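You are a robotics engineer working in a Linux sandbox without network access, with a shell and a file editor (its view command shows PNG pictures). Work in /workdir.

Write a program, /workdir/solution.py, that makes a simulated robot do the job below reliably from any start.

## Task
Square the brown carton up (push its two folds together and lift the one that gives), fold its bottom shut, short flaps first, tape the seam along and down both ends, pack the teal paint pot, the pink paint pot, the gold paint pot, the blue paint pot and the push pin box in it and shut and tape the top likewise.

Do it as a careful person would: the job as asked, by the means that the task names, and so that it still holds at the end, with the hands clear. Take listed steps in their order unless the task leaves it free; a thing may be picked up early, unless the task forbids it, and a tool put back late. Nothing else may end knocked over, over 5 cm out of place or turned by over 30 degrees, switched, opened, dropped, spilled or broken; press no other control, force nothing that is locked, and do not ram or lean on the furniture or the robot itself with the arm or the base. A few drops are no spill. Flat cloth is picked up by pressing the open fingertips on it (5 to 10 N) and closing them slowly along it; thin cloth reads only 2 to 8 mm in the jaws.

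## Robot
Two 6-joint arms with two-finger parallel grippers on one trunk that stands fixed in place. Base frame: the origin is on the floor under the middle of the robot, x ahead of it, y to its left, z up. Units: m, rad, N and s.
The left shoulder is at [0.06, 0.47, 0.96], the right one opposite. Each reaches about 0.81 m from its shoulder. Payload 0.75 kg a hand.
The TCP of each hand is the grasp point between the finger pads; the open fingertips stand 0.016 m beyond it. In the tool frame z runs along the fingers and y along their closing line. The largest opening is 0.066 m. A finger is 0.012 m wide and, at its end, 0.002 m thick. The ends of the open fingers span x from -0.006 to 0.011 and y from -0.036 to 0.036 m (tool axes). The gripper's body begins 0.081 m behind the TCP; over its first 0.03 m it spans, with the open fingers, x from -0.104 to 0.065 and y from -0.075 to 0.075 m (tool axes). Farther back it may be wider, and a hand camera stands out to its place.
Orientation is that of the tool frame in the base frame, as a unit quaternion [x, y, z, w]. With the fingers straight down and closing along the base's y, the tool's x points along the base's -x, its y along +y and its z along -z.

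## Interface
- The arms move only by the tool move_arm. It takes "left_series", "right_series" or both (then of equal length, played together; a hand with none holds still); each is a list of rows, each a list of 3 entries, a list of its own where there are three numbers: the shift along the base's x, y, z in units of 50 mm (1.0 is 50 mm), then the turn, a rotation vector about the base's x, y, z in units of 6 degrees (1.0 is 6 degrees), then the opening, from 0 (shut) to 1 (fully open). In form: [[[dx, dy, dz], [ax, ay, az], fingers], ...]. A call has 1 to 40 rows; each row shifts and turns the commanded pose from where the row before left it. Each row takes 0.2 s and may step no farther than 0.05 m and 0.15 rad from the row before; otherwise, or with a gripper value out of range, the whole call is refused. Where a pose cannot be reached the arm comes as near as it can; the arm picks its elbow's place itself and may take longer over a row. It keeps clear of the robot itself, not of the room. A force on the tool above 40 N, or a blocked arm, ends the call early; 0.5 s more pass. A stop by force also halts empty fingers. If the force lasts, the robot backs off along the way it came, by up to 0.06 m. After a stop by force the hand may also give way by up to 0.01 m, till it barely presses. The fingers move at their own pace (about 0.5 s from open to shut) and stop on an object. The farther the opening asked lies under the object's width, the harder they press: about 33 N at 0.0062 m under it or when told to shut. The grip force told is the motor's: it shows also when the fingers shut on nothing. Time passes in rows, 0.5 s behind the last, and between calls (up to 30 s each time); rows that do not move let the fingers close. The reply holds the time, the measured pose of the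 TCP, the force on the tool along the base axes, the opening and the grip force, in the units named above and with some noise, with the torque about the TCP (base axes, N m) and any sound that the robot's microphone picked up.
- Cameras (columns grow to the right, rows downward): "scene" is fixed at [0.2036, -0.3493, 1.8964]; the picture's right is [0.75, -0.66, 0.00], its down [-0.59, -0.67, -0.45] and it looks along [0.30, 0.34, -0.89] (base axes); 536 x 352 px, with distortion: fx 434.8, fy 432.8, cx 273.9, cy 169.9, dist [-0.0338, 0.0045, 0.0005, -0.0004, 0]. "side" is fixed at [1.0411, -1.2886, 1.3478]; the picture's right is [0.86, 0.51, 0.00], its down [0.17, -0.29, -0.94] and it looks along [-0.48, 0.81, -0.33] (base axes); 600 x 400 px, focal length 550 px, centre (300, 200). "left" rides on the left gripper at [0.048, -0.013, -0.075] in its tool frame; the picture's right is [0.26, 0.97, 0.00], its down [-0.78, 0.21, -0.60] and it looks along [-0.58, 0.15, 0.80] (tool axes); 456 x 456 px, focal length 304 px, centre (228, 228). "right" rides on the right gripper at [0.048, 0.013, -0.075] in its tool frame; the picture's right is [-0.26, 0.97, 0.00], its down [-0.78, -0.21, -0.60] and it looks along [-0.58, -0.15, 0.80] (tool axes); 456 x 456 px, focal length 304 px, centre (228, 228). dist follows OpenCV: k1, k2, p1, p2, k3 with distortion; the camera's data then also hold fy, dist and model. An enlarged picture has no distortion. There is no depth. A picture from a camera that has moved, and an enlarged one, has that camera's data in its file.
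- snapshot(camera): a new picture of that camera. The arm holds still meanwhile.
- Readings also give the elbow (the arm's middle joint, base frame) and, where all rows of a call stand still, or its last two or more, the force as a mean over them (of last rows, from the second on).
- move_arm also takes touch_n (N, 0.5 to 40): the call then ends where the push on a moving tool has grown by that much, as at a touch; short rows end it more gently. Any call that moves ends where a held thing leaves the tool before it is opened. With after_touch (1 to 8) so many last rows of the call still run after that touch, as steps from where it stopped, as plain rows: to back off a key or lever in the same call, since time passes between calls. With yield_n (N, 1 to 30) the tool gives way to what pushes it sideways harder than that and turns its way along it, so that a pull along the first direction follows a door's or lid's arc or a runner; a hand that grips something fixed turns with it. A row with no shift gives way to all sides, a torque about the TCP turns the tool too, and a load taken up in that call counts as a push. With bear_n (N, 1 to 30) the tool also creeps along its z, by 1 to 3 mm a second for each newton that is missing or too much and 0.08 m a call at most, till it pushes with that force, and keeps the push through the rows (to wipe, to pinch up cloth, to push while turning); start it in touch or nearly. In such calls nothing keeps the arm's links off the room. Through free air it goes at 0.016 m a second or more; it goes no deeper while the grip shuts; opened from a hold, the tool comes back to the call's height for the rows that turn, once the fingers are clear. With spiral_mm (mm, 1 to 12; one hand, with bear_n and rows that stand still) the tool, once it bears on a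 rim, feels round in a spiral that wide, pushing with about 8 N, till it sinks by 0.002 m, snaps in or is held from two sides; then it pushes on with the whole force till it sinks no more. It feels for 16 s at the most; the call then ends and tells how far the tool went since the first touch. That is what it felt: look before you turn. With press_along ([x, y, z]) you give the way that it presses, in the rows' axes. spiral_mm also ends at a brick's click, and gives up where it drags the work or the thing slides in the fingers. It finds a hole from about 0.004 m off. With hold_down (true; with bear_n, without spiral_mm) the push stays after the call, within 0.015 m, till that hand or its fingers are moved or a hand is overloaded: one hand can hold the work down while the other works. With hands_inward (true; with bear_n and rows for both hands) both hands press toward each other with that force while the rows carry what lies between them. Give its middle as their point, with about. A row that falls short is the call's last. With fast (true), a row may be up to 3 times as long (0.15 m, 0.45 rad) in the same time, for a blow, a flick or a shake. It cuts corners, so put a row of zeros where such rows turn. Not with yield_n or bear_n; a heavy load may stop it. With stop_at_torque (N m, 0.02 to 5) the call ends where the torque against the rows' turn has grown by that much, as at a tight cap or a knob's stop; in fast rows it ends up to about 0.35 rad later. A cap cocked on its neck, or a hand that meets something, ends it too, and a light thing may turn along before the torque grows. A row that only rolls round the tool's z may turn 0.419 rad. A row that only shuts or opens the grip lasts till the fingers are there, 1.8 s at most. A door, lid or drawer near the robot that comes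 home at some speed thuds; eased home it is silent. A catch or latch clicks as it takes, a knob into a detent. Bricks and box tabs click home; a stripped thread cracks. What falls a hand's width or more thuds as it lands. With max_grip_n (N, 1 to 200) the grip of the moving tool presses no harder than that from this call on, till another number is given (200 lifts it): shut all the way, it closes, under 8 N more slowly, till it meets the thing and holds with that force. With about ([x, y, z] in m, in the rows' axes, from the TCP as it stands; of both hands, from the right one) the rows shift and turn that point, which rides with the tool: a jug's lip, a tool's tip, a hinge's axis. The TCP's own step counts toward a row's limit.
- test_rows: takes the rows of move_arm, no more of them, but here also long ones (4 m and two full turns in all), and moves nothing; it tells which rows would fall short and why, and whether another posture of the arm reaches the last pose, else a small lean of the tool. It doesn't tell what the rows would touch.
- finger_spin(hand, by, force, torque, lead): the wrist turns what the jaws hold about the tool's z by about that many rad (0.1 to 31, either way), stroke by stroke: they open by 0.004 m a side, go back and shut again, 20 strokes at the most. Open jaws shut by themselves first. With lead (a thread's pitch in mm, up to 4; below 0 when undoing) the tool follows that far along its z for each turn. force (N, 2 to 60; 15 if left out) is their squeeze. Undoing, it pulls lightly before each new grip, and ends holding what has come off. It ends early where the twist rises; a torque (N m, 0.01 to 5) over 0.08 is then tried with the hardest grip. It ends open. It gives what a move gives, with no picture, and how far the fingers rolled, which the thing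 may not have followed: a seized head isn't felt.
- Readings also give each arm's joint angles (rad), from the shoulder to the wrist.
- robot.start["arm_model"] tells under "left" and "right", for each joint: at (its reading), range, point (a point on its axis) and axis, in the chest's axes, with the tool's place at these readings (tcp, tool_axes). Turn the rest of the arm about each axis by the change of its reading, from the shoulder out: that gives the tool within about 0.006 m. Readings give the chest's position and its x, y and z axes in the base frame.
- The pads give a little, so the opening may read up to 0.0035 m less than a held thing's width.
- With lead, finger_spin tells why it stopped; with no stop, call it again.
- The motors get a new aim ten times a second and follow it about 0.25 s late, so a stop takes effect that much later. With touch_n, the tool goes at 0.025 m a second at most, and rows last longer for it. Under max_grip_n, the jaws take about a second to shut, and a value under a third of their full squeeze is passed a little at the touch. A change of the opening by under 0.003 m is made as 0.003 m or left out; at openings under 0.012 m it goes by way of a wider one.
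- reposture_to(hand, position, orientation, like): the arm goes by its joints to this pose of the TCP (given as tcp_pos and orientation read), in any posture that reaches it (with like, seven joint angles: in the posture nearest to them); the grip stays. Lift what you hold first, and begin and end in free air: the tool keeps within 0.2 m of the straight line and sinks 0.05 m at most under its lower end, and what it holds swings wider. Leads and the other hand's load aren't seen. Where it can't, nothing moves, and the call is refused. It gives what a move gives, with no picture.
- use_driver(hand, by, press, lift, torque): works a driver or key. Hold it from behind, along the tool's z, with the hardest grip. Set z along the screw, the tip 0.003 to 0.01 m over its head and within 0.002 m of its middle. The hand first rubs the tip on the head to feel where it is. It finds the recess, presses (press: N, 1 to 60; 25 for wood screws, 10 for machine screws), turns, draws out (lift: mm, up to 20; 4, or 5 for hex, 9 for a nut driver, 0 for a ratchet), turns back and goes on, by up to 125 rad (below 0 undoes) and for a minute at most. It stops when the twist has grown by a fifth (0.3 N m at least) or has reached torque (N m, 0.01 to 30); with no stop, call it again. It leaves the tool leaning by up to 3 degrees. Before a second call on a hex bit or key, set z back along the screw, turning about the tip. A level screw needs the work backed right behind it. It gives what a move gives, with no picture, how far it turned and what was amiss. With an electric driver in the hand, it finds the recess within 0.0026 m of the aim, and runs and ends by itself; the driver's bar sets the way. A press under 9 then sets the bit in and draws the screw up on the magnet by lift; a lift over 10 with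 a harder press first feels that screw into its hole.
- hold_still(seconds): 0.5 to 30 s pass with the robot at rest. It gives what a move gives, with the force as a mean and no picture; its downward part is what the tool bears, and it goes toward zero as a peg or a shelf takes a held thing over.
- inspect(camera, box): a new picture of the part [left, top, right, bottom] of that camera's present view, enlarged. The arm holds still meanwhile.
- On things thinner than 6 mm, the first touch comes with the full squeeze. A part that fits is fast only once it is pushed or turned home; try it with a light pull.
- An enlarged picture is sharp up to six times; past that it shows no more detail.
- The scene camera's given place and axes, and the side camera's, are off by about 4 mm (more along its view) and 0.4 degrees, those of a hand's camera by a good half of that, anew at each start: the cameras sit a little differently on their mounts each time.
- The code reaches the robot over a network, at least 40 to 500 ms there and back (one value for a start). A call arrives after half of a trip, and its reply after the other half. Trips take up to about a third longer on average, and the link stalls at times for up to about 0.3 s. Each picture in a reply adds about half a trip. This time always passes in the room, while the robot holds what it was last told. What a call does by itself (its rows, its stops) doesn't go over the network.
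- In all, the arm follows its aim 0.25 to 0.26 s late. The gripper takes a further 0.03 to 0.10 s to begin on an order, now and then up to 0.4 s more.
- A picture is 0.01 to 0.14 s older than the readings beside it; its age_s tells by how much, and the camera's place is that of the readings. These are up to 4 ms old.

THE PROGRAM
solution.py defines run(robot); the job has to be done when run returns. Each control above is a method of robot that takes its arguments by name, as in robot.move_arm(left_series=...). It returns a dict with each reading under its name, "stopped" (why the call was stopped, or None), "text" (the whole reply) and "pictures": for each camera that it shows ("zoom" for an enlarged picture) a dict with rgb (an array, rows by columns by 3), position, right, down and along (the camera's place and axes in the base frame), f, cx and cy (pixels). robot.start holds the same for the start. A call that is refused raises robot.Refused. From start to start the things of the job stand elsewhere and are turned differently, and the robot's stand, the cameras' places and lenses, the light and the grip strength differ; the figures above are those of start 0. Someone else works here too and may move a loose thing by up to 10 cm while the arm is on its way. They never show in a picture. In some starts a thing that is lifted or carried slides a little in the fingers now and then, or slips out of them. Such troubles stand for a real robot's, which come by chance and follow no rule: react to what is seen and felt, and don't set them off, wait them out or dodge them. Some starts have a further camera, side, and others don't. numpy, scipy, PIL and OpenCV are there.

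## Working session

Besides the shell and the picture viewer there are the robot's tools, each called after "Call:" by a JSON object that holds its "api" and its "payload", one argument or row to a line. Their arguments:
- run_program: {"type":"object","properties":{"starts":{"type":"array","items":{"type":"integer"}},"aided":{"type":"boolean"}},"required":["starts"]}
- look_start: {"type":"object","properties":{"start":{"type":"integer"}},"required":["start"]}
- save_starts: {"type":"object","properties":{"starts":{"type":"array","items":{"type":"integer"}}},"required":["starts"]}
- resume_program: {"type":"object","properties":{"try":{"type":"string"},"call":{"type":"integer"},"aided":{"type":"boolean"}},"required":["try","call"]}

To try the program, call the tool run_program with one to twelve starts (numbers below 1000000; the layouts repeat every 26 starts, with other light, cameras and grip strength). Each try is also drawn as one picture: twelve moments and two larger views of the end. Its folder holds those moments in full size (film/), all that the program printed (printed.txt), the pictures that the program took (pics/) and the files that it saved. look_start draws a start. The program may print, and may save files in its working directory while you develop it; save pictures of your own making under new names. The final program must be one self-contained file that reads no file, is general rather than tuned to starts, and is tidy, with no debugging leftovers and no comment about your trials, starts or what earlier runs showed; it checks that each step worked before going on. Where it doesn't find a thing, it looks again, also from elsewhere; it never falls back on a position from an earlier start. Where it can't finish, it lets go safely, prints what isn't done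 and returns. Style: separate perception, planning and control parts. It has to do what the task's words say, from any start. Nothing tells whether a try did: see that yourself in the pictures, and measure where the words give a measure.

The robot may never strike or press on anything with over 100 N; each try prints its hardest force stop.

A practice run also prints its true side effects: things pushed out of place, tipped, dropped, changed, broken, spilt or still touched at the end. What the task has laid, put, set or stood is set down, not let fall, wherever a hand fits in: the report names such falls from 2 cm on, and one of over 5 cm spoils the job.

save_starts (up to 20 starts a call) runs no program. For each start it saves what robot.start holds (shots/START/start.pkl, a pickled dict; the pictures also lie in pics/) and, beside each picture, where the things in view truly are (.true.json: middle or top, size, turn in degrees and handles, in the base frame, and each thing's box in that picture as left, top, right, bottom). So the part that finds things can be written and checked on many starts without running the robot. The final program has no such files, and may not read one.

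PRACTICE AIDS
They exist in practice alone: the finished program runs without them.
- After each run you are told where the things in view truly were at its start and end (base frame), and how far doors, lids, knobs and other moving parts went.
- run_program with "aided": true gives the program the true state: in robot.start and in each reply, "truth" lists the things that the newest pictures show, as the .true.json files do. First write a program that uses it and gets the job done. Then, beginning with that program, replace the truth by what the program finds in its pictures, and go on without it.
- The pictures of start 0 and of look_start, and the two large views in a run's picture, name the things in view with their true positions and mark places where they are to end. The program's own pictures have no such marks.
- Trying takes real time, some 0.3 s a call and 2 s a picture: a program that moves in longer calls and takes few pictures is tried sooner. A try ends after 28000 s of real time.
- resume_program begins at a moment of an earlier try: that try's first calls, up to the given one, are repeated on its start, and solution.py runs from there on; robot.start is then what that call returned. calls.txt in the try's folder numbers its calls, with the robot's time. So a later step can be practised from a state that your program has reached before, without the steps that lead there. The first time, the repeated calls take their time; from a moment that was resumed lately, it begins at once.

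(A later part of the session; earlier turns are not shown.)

```bash
cd /workdir; ls; ls src dev tools; wc -l src/*.py; cat src/a_geometry.py
```

```text
__pycache__
dev
old
pics
runs
shots
solution.py
src
start0
tools
view
dev:
c1.py
e1.py
e10.py
e11.py
e12.py
e13.py
e14.py
e15.py
e16.py
e17.py
e18.py
e19.py
e2.py
e20.py
e21.py
e22.py
e23.py
e24.py
e25.py
e26.py
e27.py
e28.py
e29.py
e3.py
e30.py
e31.py
e32.py
e33.py
e34.py
e35.py
e36.py
e4.py
e5.py
e6.py
e7.py
e8.py
e9.py
harness.py
lib0.py
t1.py
t2.py
t3.py

src:
a_geometry.py
b_things.py
c_vision.py
d_finding.py
e_planning.py
f_steps.py
g_control.py
h_worker.py
j_job.py

tools:
b.sh
cal1.py
cal2.py
cal3.py
cal4.py
cal5.py
cal6.py
col1.py
crop1.py
dim1.py
dim2.py
dry.py
dv.py
f.sh
find1.py
j1.py
l.sh
layouts.py
leaf1.py
mkworlds.py
mont.py
p1.py
pack1.py
r.sh
rect.py
search1.py
stiff.py
stiff2.py
z.py
  254 src/a_geometry.py
  112 src/b_things.py
  181 src/c_vision.py
  103 src/d_finding.py
  176 src/e_planning.py
   56 src/f_steps.py
  196 src/g_control.py
  110 src/h_worker.py
    4 src/j_job.py
 1192 total
import itertools
import math
from math import radians as rad

import cv2
import numpy as np
from scipy.spatial.transform import Rotation

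# ======================================================================================
# Geometry
# ======================================================================================

EX, EY, UP = np.eye(3)
HANDS = ("left", "right")


class Trouble(Exception):
    """A step did not work, or cannot be done."""


def vec(*numbers):
    return np.array(numbers, float)


def unit(v):
    return np.asarray(v, float) / np.linalg.norm(v)


def level(v):
    """The horizontal part of a vector."""
    return vec(v[0], v[1], 0.0)


def wrap(angle):
    return (angle + np.pi) % (2 * np.pi) - np.pi


def turn(rotvec):
    """Rotation matrix of a rotation vector."""
    return cv2.Rodrigues(np.asarray(rotvec, float))[0]


def rotvec_of(matrix):
    return Rotation.from_matrix(matrix).as_rotvec()


def turn_about(axis, angles):
    """Rotation matrices about the x, y or z axis (0, 1, 2) for an array of angles."""
    angles = np.asarray(angles, float)
    i, j = (axis + 1) % 3, (axis + 2) % 3
    out = np.zeros(angles.shape + (3, 3))
    out[..., axis, axis] = 1
    out[..., i, i] = out[..., j, j] = np.cos(angles)
    out[..., j, i] = np.sin(angles)
    out[..., i, j] = -np.sin(angles)
    return out


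def tool_axes(fingers, closing):
    """Tool orientation with the fingers along one way, closing as nearly as can be along another."""
    z = unit(fingers)
    y = unit(closing - z * (closing @ z))
    return np.column_stack([np.cross(y, z), y, z])


class Pose:
    """A position p and an orientation R. `a @ b` chains poses, `a(points)` maps points."""

    def __init__(self, p=(0, 0, 0), R=np.eye(3)):
        self.p, self.R = np.array(p, float), np.array(R, float)

    @staticmethod
    def on_level(x, y, z, yaw):
        return Pose((x, y, z), turn_about(2, yaw))

    @property
    def yaw(self):
        return math.atan2(self.R[1, 0], self.R[0, 0])

    def __matmul__(self, other):
        return Pose(self(other.p), self.R @ other.R)

    def __call__(self, points):
        return np.asarray(points, float) @ self.R.T + self.p

    def inverse(self):
        return Pose(-self.R.T @ self.p, self.R.T)

    def shifted(self, by):
        return Pose(self.p + by, self.R)

    def turned(self, rotvec, about=None):
        about = self.p if about is None else about
        R = turn(rotvec)
        return Pose(about + R @ (self.p - about), R @ self.R)

    def gap_to(self, other):
        """The shift and the rotation vector that lead from this pose to the other, as six numbers."""
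        return np.r_[other.p - self.p, rotvec_of(other.R @ self.R.T)]

    def moved(self, gap):
        return Pose(self.p + gap[:3], turn(gap[3:]) @ self.R)


class Box:
    """A cuboid, or the drum round its z axis: the pose of its middle, its half sizes and its colour's name."""

    def __init__(self, name, pose, half, colour=None, drum=False):
        self.name, self.pose, self.half, self.colour, self.drum = name, pose, np.array(half, float), colour, drum

    @staticmethod
    def between(name, frame, low, high, colour=None, drum=False):
        low, high = np.array(low, float), np.array(high, float)
        return Box(name, Pose(frame((low + high) / 2), frame.R), np.abs(high - low) / 2, colour, drum)


class Boxes:
    """Many cuboids, for distances and lines of sight."""

    def __init__(self, boxes):
        self.list = list(boxes)
        self.p = np.array([b.pose.p for b in self.list]).reshape(-1, 3)
        self.R = np.array([b.pose.R for b in self.list]).reshape(-1, 3, 3)
        self.half = np.array([b.half for b in self.list]).reshape(-1, 3)
        self.drum = np.array([b.drum for b in self.list], bool)

    def local(self, points):
        """The points in each box's own frame: (..., boxes, 3)."""
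        flat = points.reshape(-1, 3) @ self.R.transpose(1, 0, 2).reshape(3, -1)
        return flat.reshape(points.shape[:-1] + (-1, 3)) - np.einsum("bi,bij->bj", self.p, self.R)

    def distance(self, points):
        """Signed distance from each point to each box: (..., boxes)."""
        over = np.abs(self.local(points))
        over[..., self.drum, 0] = np.hypot(over[..., self.drum, 0], over[..., self.drum, 1])
        over[..., self.drum, 1] = -1
        over -= self.half
        outside = np.maximum(over, 0)
        return np.sqrt(np.einsum("...i,...i", outside, outside)) + np.minimum(over.max(-1), 0)

    def pierced(self, eye, points):
        """Where each line from the eye through a point enters each box, as a share of the way (inf: nowhere)."""
        start = self.local(eye)
        way = self.local(points) - start
        way[np.abs(way) < 1e-9] = 1e-9
        a, b = (-self.half - start) / way, (self.half - start) / way
        enter, leave = np.minimum(a, b), np.maximum(a, b)
        from_axis, flat = start[self.drum, :2], way[..., self.drum, :2]
        middle = -(from_axis * flat).sum(-1) / (flat ** 2).sum(-1)
        spare = self.half[self.drum, 0] ** 2 - ((from_axis + middle[..., None] * flat) ** 2).sum(-1)
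        chord = np.sqrt(np.maximum(spare, 0) / (flat ** 2).sum(-1))
        enter[..., self.drum, :2], leave[..., self.drum, :2] = (middle - chord)[..., None], (middle + chord)[..., None]
        enter, leave = enter.max(-1), leave.min(-1)
        return np.where((enter < leave) & (leave > 0), enter, np.inf)


# ======================================================================================
# The robot's build
# ======================================================================================

SHOULDER = {"left": vec(0.06, 0.47, 0.96), "right": vec(0.06, -0.47, 0.96)}
UPPER_ARM, FOREARM, HAND_LENGTH = vec(0.06, 0, 0.30), 0.30, 0.20
JOINT_AXES = (2, 1, 1, 2, 1, 2)
SAFE_LOW, SAFE_HIGH = vec(-2.0, -1.5, 0.42, -3.0, 0.25, -3.02), vec(2.0, 1.17, 2.75, 3.0, 2.15, 3.02)
FULL_OPENING = 0.066
FINGERTIP = 0.015
DECK = Box.between("deck", Pose(), (-0.35, -0.8, 0.75), (0.18, 0.8, 0.833))


def finger_balls(opening):
    """Balls (x, y, z, radius) in the tool frame that fill the two fingers."""
    balls = []
    for depth in (0.003, 0.012, 0.024, 0.038, 0.054, 0.070, 0.086):
        radius = min(max(0.002, 0.001 + 0.21 * depth), 0.015)
        across = min(0.006 + 0.34 * depth, 0.030) - radius
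        for side, x in itertools.product((-1, 1), (-across, 0, across)):
            balls.append((x + 0.002, side * (opening / 2 + radius * 0.8), FINGERTIP - depth, radius))
    return np.array(balls)


FINGER_BALLS = len(finger_balls(0))
PALM_BALLS = np.array(
    [(x, y, -0.093, 0.016) for x in (-0.022, 0.016) for y in np.linspace(-0.062, 0.062, 6)]
    + [(0, 0, -0.128, 0.038), (0, 0, -0.165, 0.036), (0, 0, -0.2, 0.04), (0.048, 0, -0.087, 0.02)]
    + [(-0.088, y, z, 0.026) for y in (-0.007, 0.007) for z in (-0.114, -0.128)] + [(-0.05, 0, -0.14, 0.024)])
FOREARM_BALLS = np.array([(0, 0, 0.05 * (i + 1), r) for i, r in enumerate((0.05, 0.035, 0.035, 0.046, 0.048))])
UPPER_ARM_BALLS = np.array([(0, 0, z, 0.045) for z in (0.08, 0.15, 0.22, 0.29)] + [(0.06, 0, 0.3, 0.065)])
NO_LOAD = np.zeros((0, 4))


def joint_margin(q):
    """How far the joints keep inside their range, and from the stretched arm and the straight wrist."""
    return np.minimum(q - SAFE_LOW, SAFE_HIGH - q).min(-1)


class Linkage:
    """One arm's geometry. `error` holds how far its joints' zeros (6), its shoulder (3) and its camera (6) are off."""

    DOUBT = np.r_[0.012, 0.008, 0.008, 0.04, 0.025, 0.04, [0.004] * 3, [0.0025] * 3, [0.004] * 3]

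    def __init__(self, hand, error=np.zeros(15)):
        self.zero, self.shoulder, self.camera_error = error[:6], SHOULDER[hand] + error[6:9], error[9:]

    def chain(self, q):
        """For joint readings (..., 6): the orientation behind each joint, and the elbow, the wrist and the TCP."""
        q = q + self.zero
        frames = list(itertools.accumulate((turn_about(a, q[..., i]) for i, a in enumerate(JOINT_AXES)), np.matmul))
        elbow = self.shoulder + frames[1] @ UPPER_ARM
        wrist = elbow + frames[2][..., 2] * FOREARM
        return frames, elbow, wrist, wrist + frames[5][..., 2] * HAND_LENGTH

    def pose(self, q):
        frames, _, _, tcp = self.chain(q)
        return Pose(tcp, frames[5])

    def joints(self, poses):
        """Joint readings (n, 6) for poses, elbow up and wrist bent the usual way; NaN where out of reach."""
        R = np.array([pose.R for pose in poses])
        x, y, z = (np.array([pose.p for pose in poses]) - R[..., 2] * HAND_LENGTH - self.shoulder).T
        upper, crank = math.hypot(UPPER_ARM[0], UPPER_ARM[2]), math.atan2(UPPER_ARM[0], UPPER_ARM[2])
        cosine = (x * x + y * y + z * z - upper ** 2 - FOREARM ** 2) / (2 * upper * FOREARM)
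        bend = np.arccos(np.where(np.abs(cosine) <= 1, cosine, np.nan))
        waist = np.arctan2(y, x)
        lift = np.arctan2(np.hypot(x, y), z) - np.arctan2(FOREARM * np.sin(bend), upper + FOREARM * cosine)
        M = np.swapaxes(turn_about(2, waist) @ turn_about(1, lift + bend), -1, -2) @ R
        return wrap(np.column_stack([waist, lift - crank, bend + crank, np.arctan2(M[:, 1, 2], M[:, 0, 2]),
                                     np.arccos(np.clip(M[:, 2, 2], -1, 1)), np.arctan2(M[:, 2, 1], -M[:, 2, 0])]) - self.zero)

    def track(self, poses):
        """Joint readings along a row of poses, or None where the arm cannot follow it in one sweep."""
        q = self.joints(poses)
        return q if joint_margin(q).min() >= 0 and np.abs(np.diff(q, axis=0)).max(initial=0) < 2.5 else None

    def balls(self, q, opening, load=NO_LOAD):
        """Middles (..., n, 3) and radii (n) of balls that fill the fingers, a load, the palm and the arm, in order."""
        frames, elbow, _, tcp = self.chain(q)
        parts = [(np.vstack([finger_balls(opening), load, PALM_BALLS]), frames[5], tcp),
                 (FOREARM_BALLS, frames[2], elbow), (UPPER_ARM_BALLS, frames[1], self.shoulder)]
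        middles = [balls[:, :3] @ np.swapaxes(R, -1, -2) + origin[..., None, :] for balls, R, origin in parts]
        return np.concatenate(middles, -2), np.concatenate([balls[:, 3] for balls, _, _ in parts])

    def torques(self, q, force, place=None, joints=6):
        """The torques about the first so many joints of a force that acts at a place, or at the TCP."""
        frames, elbow, wrist, tcp = self.chain(q)
        levers = (tcp if place is None else place) - np.array([self.shoulder, self.shoulder, elbow, wrist, wrist, wrist])
        axes = np.array([frame[:, axis] for frame, axis in zip(frames, JOINT_AXES)])
        return (axes * np.cross(levers, force)).sum(1) * (np.arange(6) < joints)

    def sag(self, q):
        """How far the soft joints give under the arm's own weight."""
        _, elbow, wrist, tcp = self.chain(q)
        weights = ((7.8, 0.7 * elbow + 0.3 * self.shoulder, 2), (7.2, 0.37 * elbow + 0.63 * wrist, 3),
                   (6.4, 0.55 * wrist + 0.45 * tcp, 5))
        return sum(self.torques(q, -UP * newtons, *where) for newtons, *where in weights) * (0, 0.0029, 0.0029, 0.017, 0.009, 0)
```

```bash
cd /workdir; cat src/b_things.py src/c_vision.py
```

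```text
# ======================================================================================
# The things of the job
# ======================================================================================

USUAL_TABLE = 0.74                  # a first guess of the table's height
BOARD = 0.0034                      # thickness of the card
HALF_LENGTH, HALF_WIDTH = 0.105, 0.075
LONG_HINGE, SHORT_HINGE = 0.048, 0.044
FLAP, SLOT = 0.076, 0.003
WALLS = ("front", "right", "back", "left")
LONG_WALLS, SHORT_WALLS = ("front", "back"), ("left", "right")
BOTTOM, TOP = 1, -1

POTS = ("teal paint pot", "pink paint pot", "gold paint pot", "blue paint pot")
PINS, GUN, LEAFLET, CARTON = "push pin box", "tape gun", "leaflet", "carton"
ITEMS = POTS + (PINS,)
GUN_MIDDLE, ROLLER, ROLLER_RADIUS = 0.029, vec(0.1415, -0.0505, 0), 0.012
LEAN = Pose(R=turn_about(1, 0.49))


def drum(x, y, radius, low, high, colour=None):
    return Box.between(None, Pose(), (x - radius, y - radius, low), (x + radius, y + radius, high), colour, True)


def cuboid(low, high, colour=None, frame=Pose()):
    return Box.between(None, frame, low, high, colour)


SHAPES = {name: [drum(0, 0, 0.0255, 0.027, 0.0395, name.split()[0]), drum(0, 0, 0.024, 0, 0.027)] for name in POTS}
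SHAPES[PINS] = [cuboid((-0.025, -0.0375, 0), (0.025, 0.0375, 0.034), "purple")]
SHAPES[GUN] = [cuboid((-0.154, -0.030, -0.016), (-0.0226, -0.008, 0.016), "red"),
               drum(0.0373, 0.0102, 0.0525, -0.023, 0.025, "tape"), drum(0.0373, 0.0102, 0.034, 0.024, 0.028, "hub"),
               drum(*ROLLER[:2], ROLLER_RADIUS, -0.025, 0.025), cuboid((-0.025, -0.055, -GUN_MIDDLE), (0.14, 0.0, -0.025))]
SHAPES[LEAFLET] = [cuboid((0, -0.21, 0), (0.002, 0.21, 0.1), "print", LEAN),
                   cuboid((0, -0.21, 0.1), (0.002, 0.21, 0.304), None, LEAN),
                   cuboid((0.004, -0.21, 0), (0.06, 0.21, 0.25), None, LEAN), cuboid((0.1, -0.21, 0), (0.193, 0.21, 0.17))]


class Thing:
    """A loose thing of one of the known shapes."""

    def __init__(self, name, pose):
        self.name, self.pose = name, pose

    def changed(self, pose):
        return Thing(self.name, pose)

    def slid(self, x, y, angle):
        return self.changed(self.pose.moved(vec(x, y, 0, 0, 0, angle)))

    def boxes(self):
        return [Box(self.name, self.pose @ part.pose, part.half, part.colour, part.drum) for part in SHAPES[self.name]]


class Carton(Thing):
    """Four walls and eight flaps. Its frame lies in its middle, x along the long walls, z from top to bottom.

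    `corner` is the angle between the front and the left wall; a flap's angle is 0 in line with its wall
    and a right angle when shut. Flaps are named (wall, end), the end being BOTTOM or TOP.
    """

    def __init__(self, pose, corner, flaps=None):
        super().__init__(CARTON, pose)
        self.corner = corner
        self.flaps = dict(flaps or {(wall, end): 0.0 for wall in WALLS for end in (-1, 1)})

    def changed(self, pose=None, corner=None, flaps=None):
        return Carton(pose or self.pose, self.corner if corner is None else corner, {**self.flaps, **(flaps or {})})

    def wall_frame(self, wall):
        """In the middle of a wall's inner face: x along it, y inward, z toward the bottom."""
        slant = vec(math.cos(self.corner), math.sin(self.corner), 0)
        middle, heading = {"front": (-slant * HALF_WIDTH, 0), "back": (slant * HALF_WIDTH, np.pi),
                           "right": (EX * HALF_LENGTH, self.corner),
                           "left": (-EX * HALF_LENGTH, self.corner + np.pi)}[wall]
        return self.pose @ Pose.on_level(*middle, heading)

    def flap_frame(self, wall, end, angle=None):
        """In the middle of a flap's hinge: x along the hinge, y toward its inner face, `end` * z along the flap."""
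        angle = self.flaps[wall, end] if angle is None else angle
        hinge = LONG_HINGE if wall in LONG_WALLS else SHORT_HINGE
        return self.wall_frame(wall) @ Pose((0, -BOARD / 2, end * hinge), turn_about(0, -end * angle))

    def boxes(self):
        out = []
        for wall in WALLS:
            half, hinge = (HALF_LENGTH, LONG_HINGE) if wall in LONG_WALLS else (HALF_WIDTH, SHORT_HINGE)
            out.append(Box.between(wall, self.wall_frame(wall), (-half, -BOARD, -hinge), (half, 0, hinge), "card"))
            for end in (-1, 1):
                out.append(Box.between((wall, end), self.flap_frame(wall, end), (SLOT - half, -BOARD / 2, 0),
                                       (half - SLOT, BOARD / 2, end * FLAP), "card"))
        return out


def flat_carton(x, y, yaw, table, corner=rad(2)):
    """The carton lying on its front wall, whose middle is at x, y; yaw is the way from its left to its right fold."""
    front = Pose.on_level(x, y, table + BOARD, yaw) @ Pose(R=turn_about(0, np.pi / 2))
    return Carton(front @ Pose(vec(math.cos(corner), math.sin(corner), 0) * HALF_WIDTH), corner)


def as_delivered(name, table):
    """A thing in the state in which it awaits the robot, put at the origin."""
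    if name == CARTON:
        return flat_carton(0, 0, rad(-90), table)
    return Thing(name, Pose((0, 0, table + GUN_MIDDLE * (name == GUN))))


def standing_carton(x, y, yaw, table, corner=np.pi / 2):
    """The carton standing bottom up on its open top flaps."""
    return Carton(Pose.on_level(x, y, table + LONG_HINGE + FLAP, yaw), corner)


# ======================================================================================
# Perception: pictures, and fitting models to their edges
# ======================================================================================

TABLE_RGB = vec(0.505, 0.563, 0.636)
COLOURS = {  # hue, how far it may stray, least and most saturation, least brightness
    "card": (33, 14, 0.24, 0.85, 0.10), "tape": (29, 12, 0.53, 1.0, 0.15), "red": (2, 12, 0.40, 1.0, 0.18),
    "hub": (3, 12, 0.42, 1.0, 0.18), "teal": (183, 16, 0.45, 1.0, 0.25), "pink": (330, 20, 0.33, 1.0, 0.30),
    "gold": (47, 13, 0.50, 1.0, 0.35), "blue": (214, 14, 0.47, 1.0, 0.25), "purple": (275, 38, 0.14, 1.0, 0.12),
    "table": (213, 25, 0.11, 0.42, 0.15), "print": (35, 30, 0.0, 0.9, 0.15), "paper": (0, 200, -1, 0.11, 0.3)}


def likeness(rgb, colour):
    """How much pixels (RGB, 0 to 1) look like a named colour, from 0 to 1."""
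    hue, stray, palest, deepest, darkest = COLOURS[colour]
    hsv = cv2.cvtColor(np.float32(rgb).reshape(-1, 1, 3), cv2.COLOR_RGB2HSV).reshape(rgb.shape)
    off = np.abs((hsv[..., 0] - hue + 180) % 360 - 180)
    margins = ((stray - off) / 6, (hsv[..., 1] - palest) / 0.08, (deepest - hsv[..., 1]) / 0.08 + (deepest == 1),
               (hsv[..., 2] - darkest) / 0.05)
    like = np.clip(np.minimum.reduce(margins) + 0.5, 0, 1)
    return np.maximum(like, likeness(rgb, "paper")) if colour == "print" else like


class View:
    """A picture with its camera (x right, y down, z ahead), and the balls of the robot that hide parts of it."""

    def __init__(self, picture, pose, hiding=(np.zeros((0, 3)), np.zeros(0)), gain=1.0):
        self.rgb = cv2.GaussianBlur(np.float32(picture["rgb"] / 255 * gain), (0, 0), 0.8)
        self.pose, self.hiding = pose, hiding
        self.focal, self.centre = picture["f"], vec(picture["cx"], picture["cy"]) - 0.5
        self.size = vec(*self.rgb.shape[1::-1])

    def project(self, points, pose=None):
        """Pixel places and depths."""
        local = (pose or self.pose).inverse()(points)
        return self.centre + self.focal * local[..., :2] / np.maximum(local[..., 2:], 1e-4), local[..., 2]

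    def rays(self, pixels, pose=None):
        flat = (np.asarray(pixels, float) - self.centre) / self.focal
        return np.concatenate([flat, np.ones_like(flat[..., :1])], -1) @ (pose or self.pose).R.T

    def at_height(self, pixels, z):
        rays = self.rays(pixels)
        return self.pose.p + rays * (z - self.pose.p[2]) / rays[..., 2:]

    def colours_at(self, pixels):
        grid = np.float32(pixels).reshape(-1, pixels.shape[-2], 2)
        return cv2.remap(self.rgb, grid, None, cv2.INTER_LINEAR).reshape(pixels.shape[:-1] + (3,))

    def shows(self, points, pose=None, border=3):
        """Which points lie in the picture and are not hidden by the robot."""
        pixels, depth = self.project(points, pose)
        seen = (depth > 0.02) & np.all((pixels > border) & (pixels < self.size - 1 - border), -1)
        way, balls = self.rays(pixels) * depth[..., None], self.hiding[0] - self.pose.p
        length = np.linalg.norm(way, axis=-1, keepdims=True)
        along = (way / length) @ balls.T
        aside = (balls ** 2).sum(-1) - along ** 2
        return seen & ~np.any((along > 0) & (along < length) & (aside < self.hiding[1] ** 2), -1)


def prism_edges(corners):
    """The edges of a prism of half height 1 over a polygon: their ends and the normals of the faces beside them."""
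    following = np.roll(corners, -1, 0)
    sides = np.c_[following[:, 1] - corners[:, 1], corners[:, 0] - following[:, 0], np.zeros(len(corners))]
    edges = []
    for a, b, side, before in zip(corners, following, sides, np.roll(sides, 1, 0)):
        edges += [((*a, z), (*b, z), side, UP * z) for z in (-1, 1)] + [((*a, -1), (*a, 1), side, before)]
    return np.array(edges, float).transpose(1, 0, 2)


CUBOID_EDGES = prism_edges(np.array([(1, 1), (-1, 1), (-1, -1), (1, -1)]))
DRUM_EDGES = prism_edges(np.array([(math.cos(a), math.sin(a)) for a in np.arange(32) * np.pi / 16]))


class Outline:
    """Points on the visible outlines of coloured boxes, each with the way out of its box in the picture."""

    def __init__(self, view, camera, boxes, spacing=9.0):
        found = [self.of_box(view, camera, box, spacing) + (i,) for i, box in enumerate(boxes.list) if box.colour]
        local, along = (np.vstack([f[k] for f in found]) for k in (0, 1))
        index = np.concatenate([np.full(len(f[0]), f[2]) for f in found])
        points = np.einsum("nij,nj->ni", boxes.R[index], local) + boxes.p[index]
        outward = np.cross(along, points - camera.p)
        outward *= np.sign(np.einsum("ni,ni->n", outward, points - boxes.p[index]))[:, None]
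        normal = (outward @ camera.R)[:, :2]
        normal /= np.linalg.norm(normal, axis=1, keepdims=True) + 1e-12
        pixels, depth = view.project(points, camera)
        hidden = boxes.pierced(camera.p, points)
        hidden[np.arange(len(index)), index] = np.inf
        keep = view.shows(points, camera) & ((1 - hidden.min(1)) * depth < 0.001)
        beyond = boxes.pierced(camera.p, camera.p + view.rays(pixels + 2.5 * normal, camera) * depth[:, None])
        behind, step = beyond.argmin(1), (beyond.min(1) - 1) * depth
        colours = np.array([box.colour or "" for box in boxes.list])
        inner = np.isfinite(step) & (colours[behind] == colours[index])
        faces = np.einsum("bij,bj->bi", boxes.R, np.eye(3)[boxes.half.argmin(1)])
        flush = np.abs(np.einsum("ni,ni->n", faces[behind], faces[index])) > 0.9
        keep &= ~(inner & flush & (step < 0.012))
        self.local, self.index, self.normal, self.inner = local[keep], index[keep], normal[keep], inner[keep]
        self.pixels, self.depth, self.colour = pixels[keep], depth[keep], colours[index[keep]]

    @staticmethod
    def of_box(view, camera, box, spacing):
        a, b, one, other = DRUM_EDGES if box.drum else CUBOID_EDGES
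        eye = box.pose.inverse()(camera.p) / box.half
        rim = (((eye - a) * one).sum(1) > 0) != (((eye - a) * other).sum(1) > 0)
        a, b = a[rim] * box.half, b[rim] * box.half
        step = max(spacing * np.linalg.norm(box.pose.p - camera.p) / view.focal, 0.003)
        counts = np.maximum(np.round(np.linalg.norm(b - a, axis=1) / step).astype(int), int(box.drum))
        edge = np.repeat(np.arange(len(a)), counts)
        share = (np.arange(len(edge)) - np.repeat(np.cumsum(counts) - counts, counts) + 0.5) / counts[edge]
        return a[edge] + (b - a)[edge] * share[:, None], (b - a)[edge] @ box.pose.R.T

    def points(self, boxes):
        return np.einsum("nij,nj->ni", boxes.R[self.index], self.local) + boxes.p[self.index]

    def search(self, view, reach):
        """The likeliest edge within `reach` pixels of each point: how far outward it lies, and how clear it is."""
        offsets = np.arange(-math.ceil(reach.max()) - 4, math.ceil(reach.max()) + 5)
        along = self.normal[:, ::-1] * (-1, 1)
        line = self.pixels[:, None] + offsets[:, None] * self.normal[:, None]
        profile = sum(view.colours_at(line + k * along[:, None]) for k in (-2, 0, 2)) / 3
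        like = np.zeros(profile.shape[:2])
        for colour in set(self.colour):
            like[self.colour == colour] = likeness(profile[self.colour == colour], colour)
        change = np.linalg.norm(profile[:, 2:] - profile[:, :-2], axis=-1)[:, 2:-2]
        inside, outside = like[:, :-6], like[:, 6:]
        brightness = profile.max(-1)
        fits = np.where(self.inner[:, None], inside * outside, inside * (1 - outside) * (brightness[:, 6:] > 0.13))
        clear = fits * np.minimum(change / (0.25 * brightness[:, 3:-3] + 0.02), 1 + change)
        offsets = offsets[3:-3]
        inside_picture = np.all((line[:, 3:-3] > 3) & (line[:, 3:-3] < view.size - 4), -1)
        peak = (change[:, 1:-1] >= change[:, :-2]) & (change[:, 1:-1] > change[:, 2:]) & inside_picture[:, 1:-1]
        near = np.exp(-(offsets[1:-1] / reach[:, None]) ** 2) * (np.abs(offsets[1:-1]) <= reach[:, None])
        score = peak * clear[:, 1:-1] * near
        rows, best = np.arange(len(score)), score.argmax(1) + 1
        low, top, high = (change[rows, best + k] for k in (-1, 0, 1))
        shift = np.clip(0.5 * (high - low) / (2 * top - low - high + 1e-9), -0.5, 0.5)
        return offsets[best] + shift, np.minimum(clear[rows, best], 1) * (score.max(1) > 0.05)


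class Fit:
    """The numbers of a model that make its outline lie on the edges in some views.

    `model(x)` gives the boxes and the pose of each view's camera; `spread` tells how far each number may be off.
    """

    def __init__(self, views, model, guess, spread, rounds=7):
        guess, spread = np.array(guess, float), np.array(spread, float)
        self.x, doubt = guess.copy(), np.diag(spread ** 2)
        for _ in range(rounds):
            slopes, offsets, clear, widths, inner = self.measure(views, model, spread, doubt)
            self.seen = len(offsets)
            step = np.zeros(len(guess))
            for narrowing in (1.0, 0.6, 0.35, 0.2, 0.12, 0.0):
                scale = np.maximum(widths * narrowing, 0.8)
                weight = clear * np.where(inner, 0.3, 1) / (1 + ((offsets - slopes @ step) / scale) ** 2) ** 2 / scale ** 2
                self.knowledge = slopes.T @ (slopes * weight[:, None]) / 6
                step = np.linalg.solve(self.knowledge + np.diag(spread ** -2.0),
                                       slopes.T @ (weight * offsets) / 6 + (guess - self.x) / spread ** 2)
            self.x += step
            self.doubt = np.linalg.inv(self.knowledge + np.diag(spread ** -2.0))
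            doubt = doubt * 0.3 + self.doubt
        close = (np.abs(offsets - slopes @ step) < 2) & (clear > 0.15)
        self.matched = int(close.sum())
        self.share = float(close[~inner].sum() / max((~inner).sum(), 1))

    def measure(self, views, model, spread, doubt):
        boxes, cameras = model(self.x)
        nudged = [model(self.x + nudge) for nudge in np.diag(spread * 1e-3)]
        columns = [(np.zeros((0, len(spread))), np.zeros(0), np.zeros(0), np.zeros(0), np.zeros(0, bool))]
        for k, view in enumerate(views):
            outline = Outline(view, cameras[k], boxes)
            if not len(outline.index):
                continue
            moved = np.array([view.project(outline.points(b), c[k])[0] - outline.pixels for b, c in nudged])
            slopes = np.einsum("pni,ni->np", moved, outline.normal) / (spread * 1e-3)
            widths = np.clip(np.sqrt(np.einsum("np,pq,nq->n", slopes, doubt, slopes)), 1.5, 35)
            columns.append((slopes, *outline.search(view, 2 * widths + 1), widths, outline.inner))
        return (np.concatenate(column) for column in zip(*columns))
```

```bash
cd /workdir; cat src/d_finding.py src/e_planning.py src/f_steps.py
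```

```text
# ======================================================================================
# Perception: finding and measuring things
# ======================================================================================

def level_grid(low, high, z, cell):
    x, y = np.meshgrid(*(np.arange(a, b + cell / 2, cell) for a, b in zip(low, high)), indexing="ij")
    return np.stack([x, y, np.full_like(x, z)], -1)


def white_balance(view):
    """The gains that give the table top its true colour in a camera's pictures, if this one shows enough of it."""
    points = level_grid((0.3, -0.5), (0.7, 0.5), USUAL_TABLE, 0.01)
    rgb = view.colours_at(view.project(points)[0])
    hue, saturation, brightness = np.moveaxis(cv2.cvtColor(rgb, cv2.COLOR_RGB2HSV), -1, 0)
    bluish = view.shows(points) & (np.abs(hue - 210) < 40) & (saturation > 0.04) & (saturation < 0.55) & (brightness > 0.25)
    return TABLE_RGB / np.median(rgb[bluish], 0) if bluish.sum() > 60 else None


def best_match(view, thing, middle, reach, angles):
    """The thing, slid to within reach (x, y) of a middle and turned by one of the angles, that best matches a picture.

    Also gives how well the poorest of its colours matches, from 0 to 1.
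    """
    thing = thing.slid(*(middle - thing.pose.p[:2]), 0)
    boxes = Boxes(thing.boxes())
    z = np.mean([box.pose.p[2] + np.abs(box.pose.R[2]) @ box.half / 2 for box in boxes.list if box.colour])
    size = (np.linalg.norm(boxes.p - thing.pose.p, axis=1) + np.linalg.norm(boxes.half, axis=1)).max()
    cell = max(0.003, size / 45)
    edge = cell * math.ceil(size / cell + 6)
    patch, field = (level_grid(middle - half, middle + half, z, cell) for half in (edge, edge + reach))
    rgb = view.colours_at(view.project(field)[0])
    likes = {colour: likeness(rgb, colour) for colour in {box.colour for box in boxes.list} - {None}}
    trials = []
    for angle in angles:
        boxes = Boxes(thing.slid(0, 0, angle).boxes())
        hits = boxes.pierced(view.pose.p, patch)
        anything = np.isfinite(hits.min(-1))
        matches = []
        for colour, like in likes.items():
            inside = anything & np.array([box.colour == colour for box in boxes.list])[hits.argmin(-1)]
            rim = (cv2.dilate(np.uint8(inside), np.ones((9, 9), np.uint8)) > 0) & ~anything
            stencil = np.float32(inside / max(inside.sum(), 1) - rim / max(rim.sum(), 1))
            matches.append(cv2.matchTemplate(like, stencil, cv2.TM_CCORR))
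        total = sum(matches)
        at = np.unravel_index(total.argmax(), total.shape)
        trials.append((total[at], thing.slid(*(cell * vec(*at) - reach), angle), min(float(match[at]) for match in matches)))
    return max(trials, key=lambda trial: trial[0])[1:]


def locate(view, thing, middle, reach, angles):
    """Like best_match; the search is repeated close by, as a thing's look depends on its place."""
    thing, _ = best_match(view, thing, vec(*middle), vec(*reach), angles)
    thing, _ = best_match(view, thing, thing.pose.p[:2], vec(0.06, 0.06), vec(*angles) - angles[len(angles) // 2])
    return best_match(view, thing, thing.pose.p[:2], vec(0.02, 0.02), (0, -0.04, 0.04)[:len(angles)])


def measure(views, thing, around, pose_spread, corner=0.0, flaps=None):
    """Fits a thing to pictures. The spreads tell how far its pose (six numbers), corner and flaps may be off.

    Gives the thing and its Fit. The boxes `around` may hide parts of it.
    """
    flaps = flaps or {}
    spread = np.r_[pose_spread, corner, list(flaps.values())]
    free = spread > 0
    plain = [Box(box.name, box.pose, box.half, None, box.drum) for box in around]

    def varied(x):
        change = np.zeros(len(spread))
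        change[free] = x
        if not free[6:].any():
            return thing.changed(thing.pose.moved(change[:6]))
        return thing.changed(thing.pose.moved(change[:6]), thing.corner + change[6],
                             {flap: thing.flaps[flap] + by for flap, by in zip(flaps, change[7:])})

    fit = Fit(views, lambda x: (Boxes(varied(x).boxes() + plain), [view.pose for view in views]), np.zeros(free.sum()), spread[free])
    return varied(fit.x), fit


def on_table(shift, angle):
    """The spread of the pose of a thing that stands on the table."""
    return vec(shift, shift, 0, 0, 0, angle)


def calibrate(carton, table, scene, shots):
    """Fits the flat carton, the table's height and the errors of the scene camera and of both arms to pictures.

    Each shot is a hand's view with that hand, its joint readings and the camera's pose in the tool frame.
    """
    front = carton.wall_frame("front")

    def parts(x):
        return flat_carton(*x[:4]), x[3], x[4:10], {"left": Linkage("left", x[10:25]), "right": Linkage("right", x[25:40])}

    def model(x):
        flat, _, scene_error, linkages = parts(x)
        cameras = [linkages[hand].pose(q) @ mount.moved(linkages[hand].camera_error) for _, hand, q, mount in shots]
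        return Boxes(flat.boxes()), [scene.pose.moved(scene_error)] + cameras

    fit = Fit([scene] + [shot[0] for shot in shots], model, np.r_[front.p[:2], front.yaw, table, np.zeros(36)],
              np.r_[0.012, 0.012, 0.03, 0.01, [0.004] * 3, [0.007] * 3, Linkage.DOUBT, Linkage.DOUBT], rounds=11)
    return parts(fit.x), fit


# ======================================================================================
# Planning: where an arm may go
# ======================================================================================

def between(start, end, step=0.02, step_angle=0.1):
    """Poses on the straight way from one pose (left out) to another."""
    gap = start.gap_to(end)
    count = max(1, math.ceil(max(np.linalg.norm(gap[:3]) / step, np.linalg.norm(gap[3:]) / step_angle) - 1e-6))
    return [start.moved(gap * (i + 1) / count) for i in range(count)]


def through(poses, step=0.02, step_angle=0.1):
    """Poses on the straight ways through a row of poses."""
    return [poses[0]] + [p for a, b in zip(poses, poses[1:]) for p in between(a, b, step, step_angle)]


def ball_gap(one, other):
    """The least distance between two sets of balls (middles, radii); the middles may have leading axes."""
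    squares = ((one[0] ** 2).sum(-1)[..., :, None] + (other[0] ** 2).sum(-1)[..., None, :]
               - 2 * one[0] @ np.swapaxes(other[0], -1, -2))
    return (np.sqrt(np.maximum(squares, 0)) - one[1][:, None] - other[1]).min((-1, -2))


class World:
    """What is known of the table and the things on it."""

    def __init__(self):
        self.table, self.things = USUAL_TABLE, {}

    def __getitem__(self, name):
        return self.things[name]

    def put(self, thing):
        self.things[thing.name] = thing
        return thing

    def boxes(self, *without):
        table = Box.between("table", Pose(), (0.1, -1, self.table - 0.2), (1.2, 1, self.table))
        return [DECK, table] + [box for name, thing in self.things.items() if name not in without for box in thing.boxes()]


class Room:
    """What one arm, with its opening and its load, has to keep clear of.

    The fingers and the load may meet the boxes whose names are in `touching`.
    """

    def __init__(self, linkage, opening, boxes, other_arm=None, load=NO_LOAD, touching=()):
        self.linkage, self.opening, self.load, self.other_arm = linkage, opening, load, other_arm
        self.boxes = Boxes(boxes)
        self.touched = np.array([box.name in touching for box in self.boxes.list], bool)

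    def balls(self, q):
        return self.linkage.balls(q, self.opening, self.load)

    def clearance(self, q):
        """The least gap at each set of joint readings."""
        middles, radii = self.balls(q)
        gaps = self.boxes.distance(middles) - radii[:, None]
        gaps[..., :FINGER_BALLS + len(self.load), self.touched] = np.inf
        least = gaps.min((-1, -2))
        hand, upper = FINGER_BALLS + len(self.load) + len(PALM_BALLS), len(UPPER_ARM_BALLS)
        least = np.minimum(least, ball_gap((middles[..., :hand, :], radii[:hand]), (middles[..., -upper:, :], radii[-upper:])))
        if self.other_arm is not None:
            least = np.minimum(least, ball_gap((middles, radii), self.other_arm) - 0.005)
        return least


class Route:
    """A search for a clear way between two sets of joint angles."""

    WEIGHT = vec(1.0, 1.0, 0.8, 0.45, 0.45, 0.3)

    def __init__(self, room, start, goal, margin=0.035):
        self.room, self.start, self.goal, self.margin = room, start, goal, margin
        self.ends = [(q, float(room.clearance(q)) - 0.002) for q in (start, goal)]
        self.random = np.random.default_rng(0)

    def span(self, a, b):
        return np.linalg.norm((a - b) * self.WEIGHT, axis=-1)

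    def is_clear(self, a, b):
        """Near the two ends less than the full margin will do, as they may lie close to things."""
        q = np.linspace(a, b, int(self.span(a, b) / 0.035) + 2)
        needed = np.minimum.reduce([np.full(len(q), self.margin)] + [gap + 0.06 * self.span(q, end) for end, gap in self.ends])
        return all(np.all(self.room.clearance(q[k::3]) >= needed[k::3]) for k in range(min(3, len(q))))

    def find(self):
        if self.is_clear(self.start, self.goal):
            return [self.start, self.goal]
        trees = [[(self.start, None)], [(self.goal, None)]]
        low = np.maximum(np.minimum(self.start, self.goal) - 0.7, SAFE_LOW)
        high = np.minimum(np.maximum(self.start, self.goal) + 0.7, SAFE_HIGH)
        for attempt in range(1500):
            growing, waiting = trees[attempt % 2], trees[1 - attempt % 2]
            if not self.grow(growing, self.random.uniform(low, high), self.random.uniform(0.08, 0.5)):
                continue
            if self.grow(waiting, growing[-1][0], np.inf):
                return self.shortened(self.branch(trees[0])[::-1] + self.branch(trees[1])[1:])
        raise Trouble("no clear way for the arm")

    def grow(self, tree, toward, longest):
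        spans = self.span(np.array([q for q, _ in tree]), toward)
        near = int(spans.argmin())
        q = tree[near][0] + (toward - tree[near][0]) * min(1, longest / max(spans[near], 1e-9))
        clear = self.is_clear(tree[near][0], q)
        if clear:
            tree.append((q, near))
        return clear

    @staticmethod
    def branch(tree):
        out, at = [], len(tree) - 1
        while at is not None:
            out.append(tree[at][0])
            at = tree[at][1]
        return out

    def shortened(self, way):
        for _ in range(2):
            way = [way[0]] + [q for a, b in zip(way, way[1:]) for q in np.linspace(a, b, 4)[1:]]
            short, at = [way[0]], 0
            while at < len(way) - 1:
                at = next((k for k in range(len(way) - 1, at + 1, -1) if self.is_clear(way[at], way[k])), at + 1)
                short.append(way[at])
            way = short[::-1]
        return way


HALF_TURN = Pose(R=turn_about(2, np.pi))


def best_way(room, ways, least=0.003, rolls=(Pose(), HALF_TURN)):
    """Of some ways (cost, poses), the one that the arm can follow with most room at least cost, or None.

    Each is also tried with the tool rolled by half a turn.
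    """
    best, top = None, -np.inf
    for (cost, poses), roll in itertools.product(sorted(ways, key=lambda way: way[0]), rolls):
        if 2 - cost <= top:
            break
        way = [pose @ roll for pose in poses]
        q = room.linkage.track(way)
        if q is not None:
            q = room.linkage.track(through(way, 0.025, 0.2))
        if q is None:
            continue
        score = min(joint_margin(q).min() / 0.25, 1) - cost
        gap = room.clearance(q).min() if score + 1 > top else -np.inf
        if gap >= least and score + min(gap / 0.02, 1) > top:
            best, top = way, score + min(gap / 0.02, 1)
    return best


def viewpoints(room, mount, point, distance, count, lean=0.55, axis=-UP, seed=0):
    """Joint readings, drawn at random, at which a hand's camera has a point well in view."""
    random = np.random.default_rng(seed)
    poses = []
    for _ in range(count):
        aside = random.normal(size=3)
        along = unit(axis + (aside - axis * (aside @ axis)) * lean)
        camera = Pose(point - along * distance * random.uniform(0.88, 1.12), tool_axes(along, random.normal(size=3)) @ turn((-0.33, 0, 0)))
        poses.append(camera @ mount.inverse())
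    q = room.linkage.joints(poses)
    q = q[joint_margin(q) > 0.08]
    return q[room.clearance(q) > 0.04] if len(q) else q


def spread_out(q, count, start):
    """So many of the joint readings, as unlike each other as can be, in a short order from the start."""
    chosen = [q[np.abs(q[:, 3]).argmax()]]
    while len(chosen) < count:
        chosen.append(q[np.min([np.linalg.norm((q - c) * (2, 1, 1, 1, 1, 0.4), axis=1) for c in chosen], 0).argmax()])
    return min(itertools.permutations(chosen), key=lambda order: np.abs(np.diff([start, *order], axis=0)).max(1).sum())


# ======================================================================================
# Planning: the hands' ways for each step
# ======================================================================================

def fingertips(point, axes):
    """The tool's pose with the middle of its fingertips at a point."""
    return Pose(point - axes[:, 2] * FINGERTIP, axes)


def leaning(toward, angle):
    """The way down, leant toward a level direction."""
    return -UP * math.cos(angle) + toward * math.sin(angle)


def backed(pose, by):
    return pose.shifted(-pose.R[:, 2] * by)


SQUARING = np.radians([2, 8, 16, 28, 42, 58, 74, 90])
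FOLD_OPENING = 0.046


def fold_ways(carton, hand):
    """Ways for a hand at its fold of the flat carton: above it, beside it, then against it at each angle of SQUARING."""
    front = carton.wall_frame("front")
    across, along, foot = front.R[:, 0], front.R[:, 2], front.p - UP * BOARD
    inward = across if hand == "left" else -across
    for slant, aside in itertools.product((20, 12) if hand == "left" else (40, 30, 20), (0, -0.012, 0.012)):
        poses = []
        for corner in SQUARING:
            if hand == "left":
                tilt = max(rad(slant), corner - rad(38))
                fold = foot - across * (HALF_LENGTH + BOARD * math.sin(corner))
            else:
                tilt = rad(slant)
                fold = foot + across * (HALF_LENGTH + 0.151 * math.cos(corner) + BOARD * math.sin(corner))
                fold = fold + UP * max(0.151 * math.sin(corner) - 0.007, 0.001)
            tip = fold + along * aside - inward * 0.006 * math.cos(tilt) + UP * 0.006 * math.sin(tilt)
            poses.append(fingertips(tip, tool_axes(leaning(inward, tilt), along)))
        beside = poses[0].shifted(-inward * 0.008)
        cost = abs(aside) * 15 + abs(slant - (20 if hand == "left" else 40)) / 50
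        yield cost, [beside.shifted(UP * 0.07), beside] + poses


def raising_ways(carton, stand):
    """Ways to pinch the lying carton's upper bottom flap and to hang the carton over `stand`, bottom up."""
    flap = carton.flap_frame("back", BOTTOM, 0)
    hung = stand.flap_frame("back", BOTTOM, 0)
    for pitch, yaw in itertools.product((20, 30, 40, 50), (15, 0, 30, 45)):
        grip = Pose((0.045, 0, 0.054), turn_about(1, -rad(yaw)) @ tool_axes(-UP, EY))
        pinch = (flap @ grip).turned(flap.R[:, 0] * rad(pitch))
        end = hung @ grip
        lifted = pinch.shifted(UP * 0.14 + level(end.p - pinch.p) * 0.3)
        yield pitch / 60 + abs(yaw - 15) / 150, [backed(pinch, 0.055), pinch, lifted, end.shifted(UP * 0.045), end]
```

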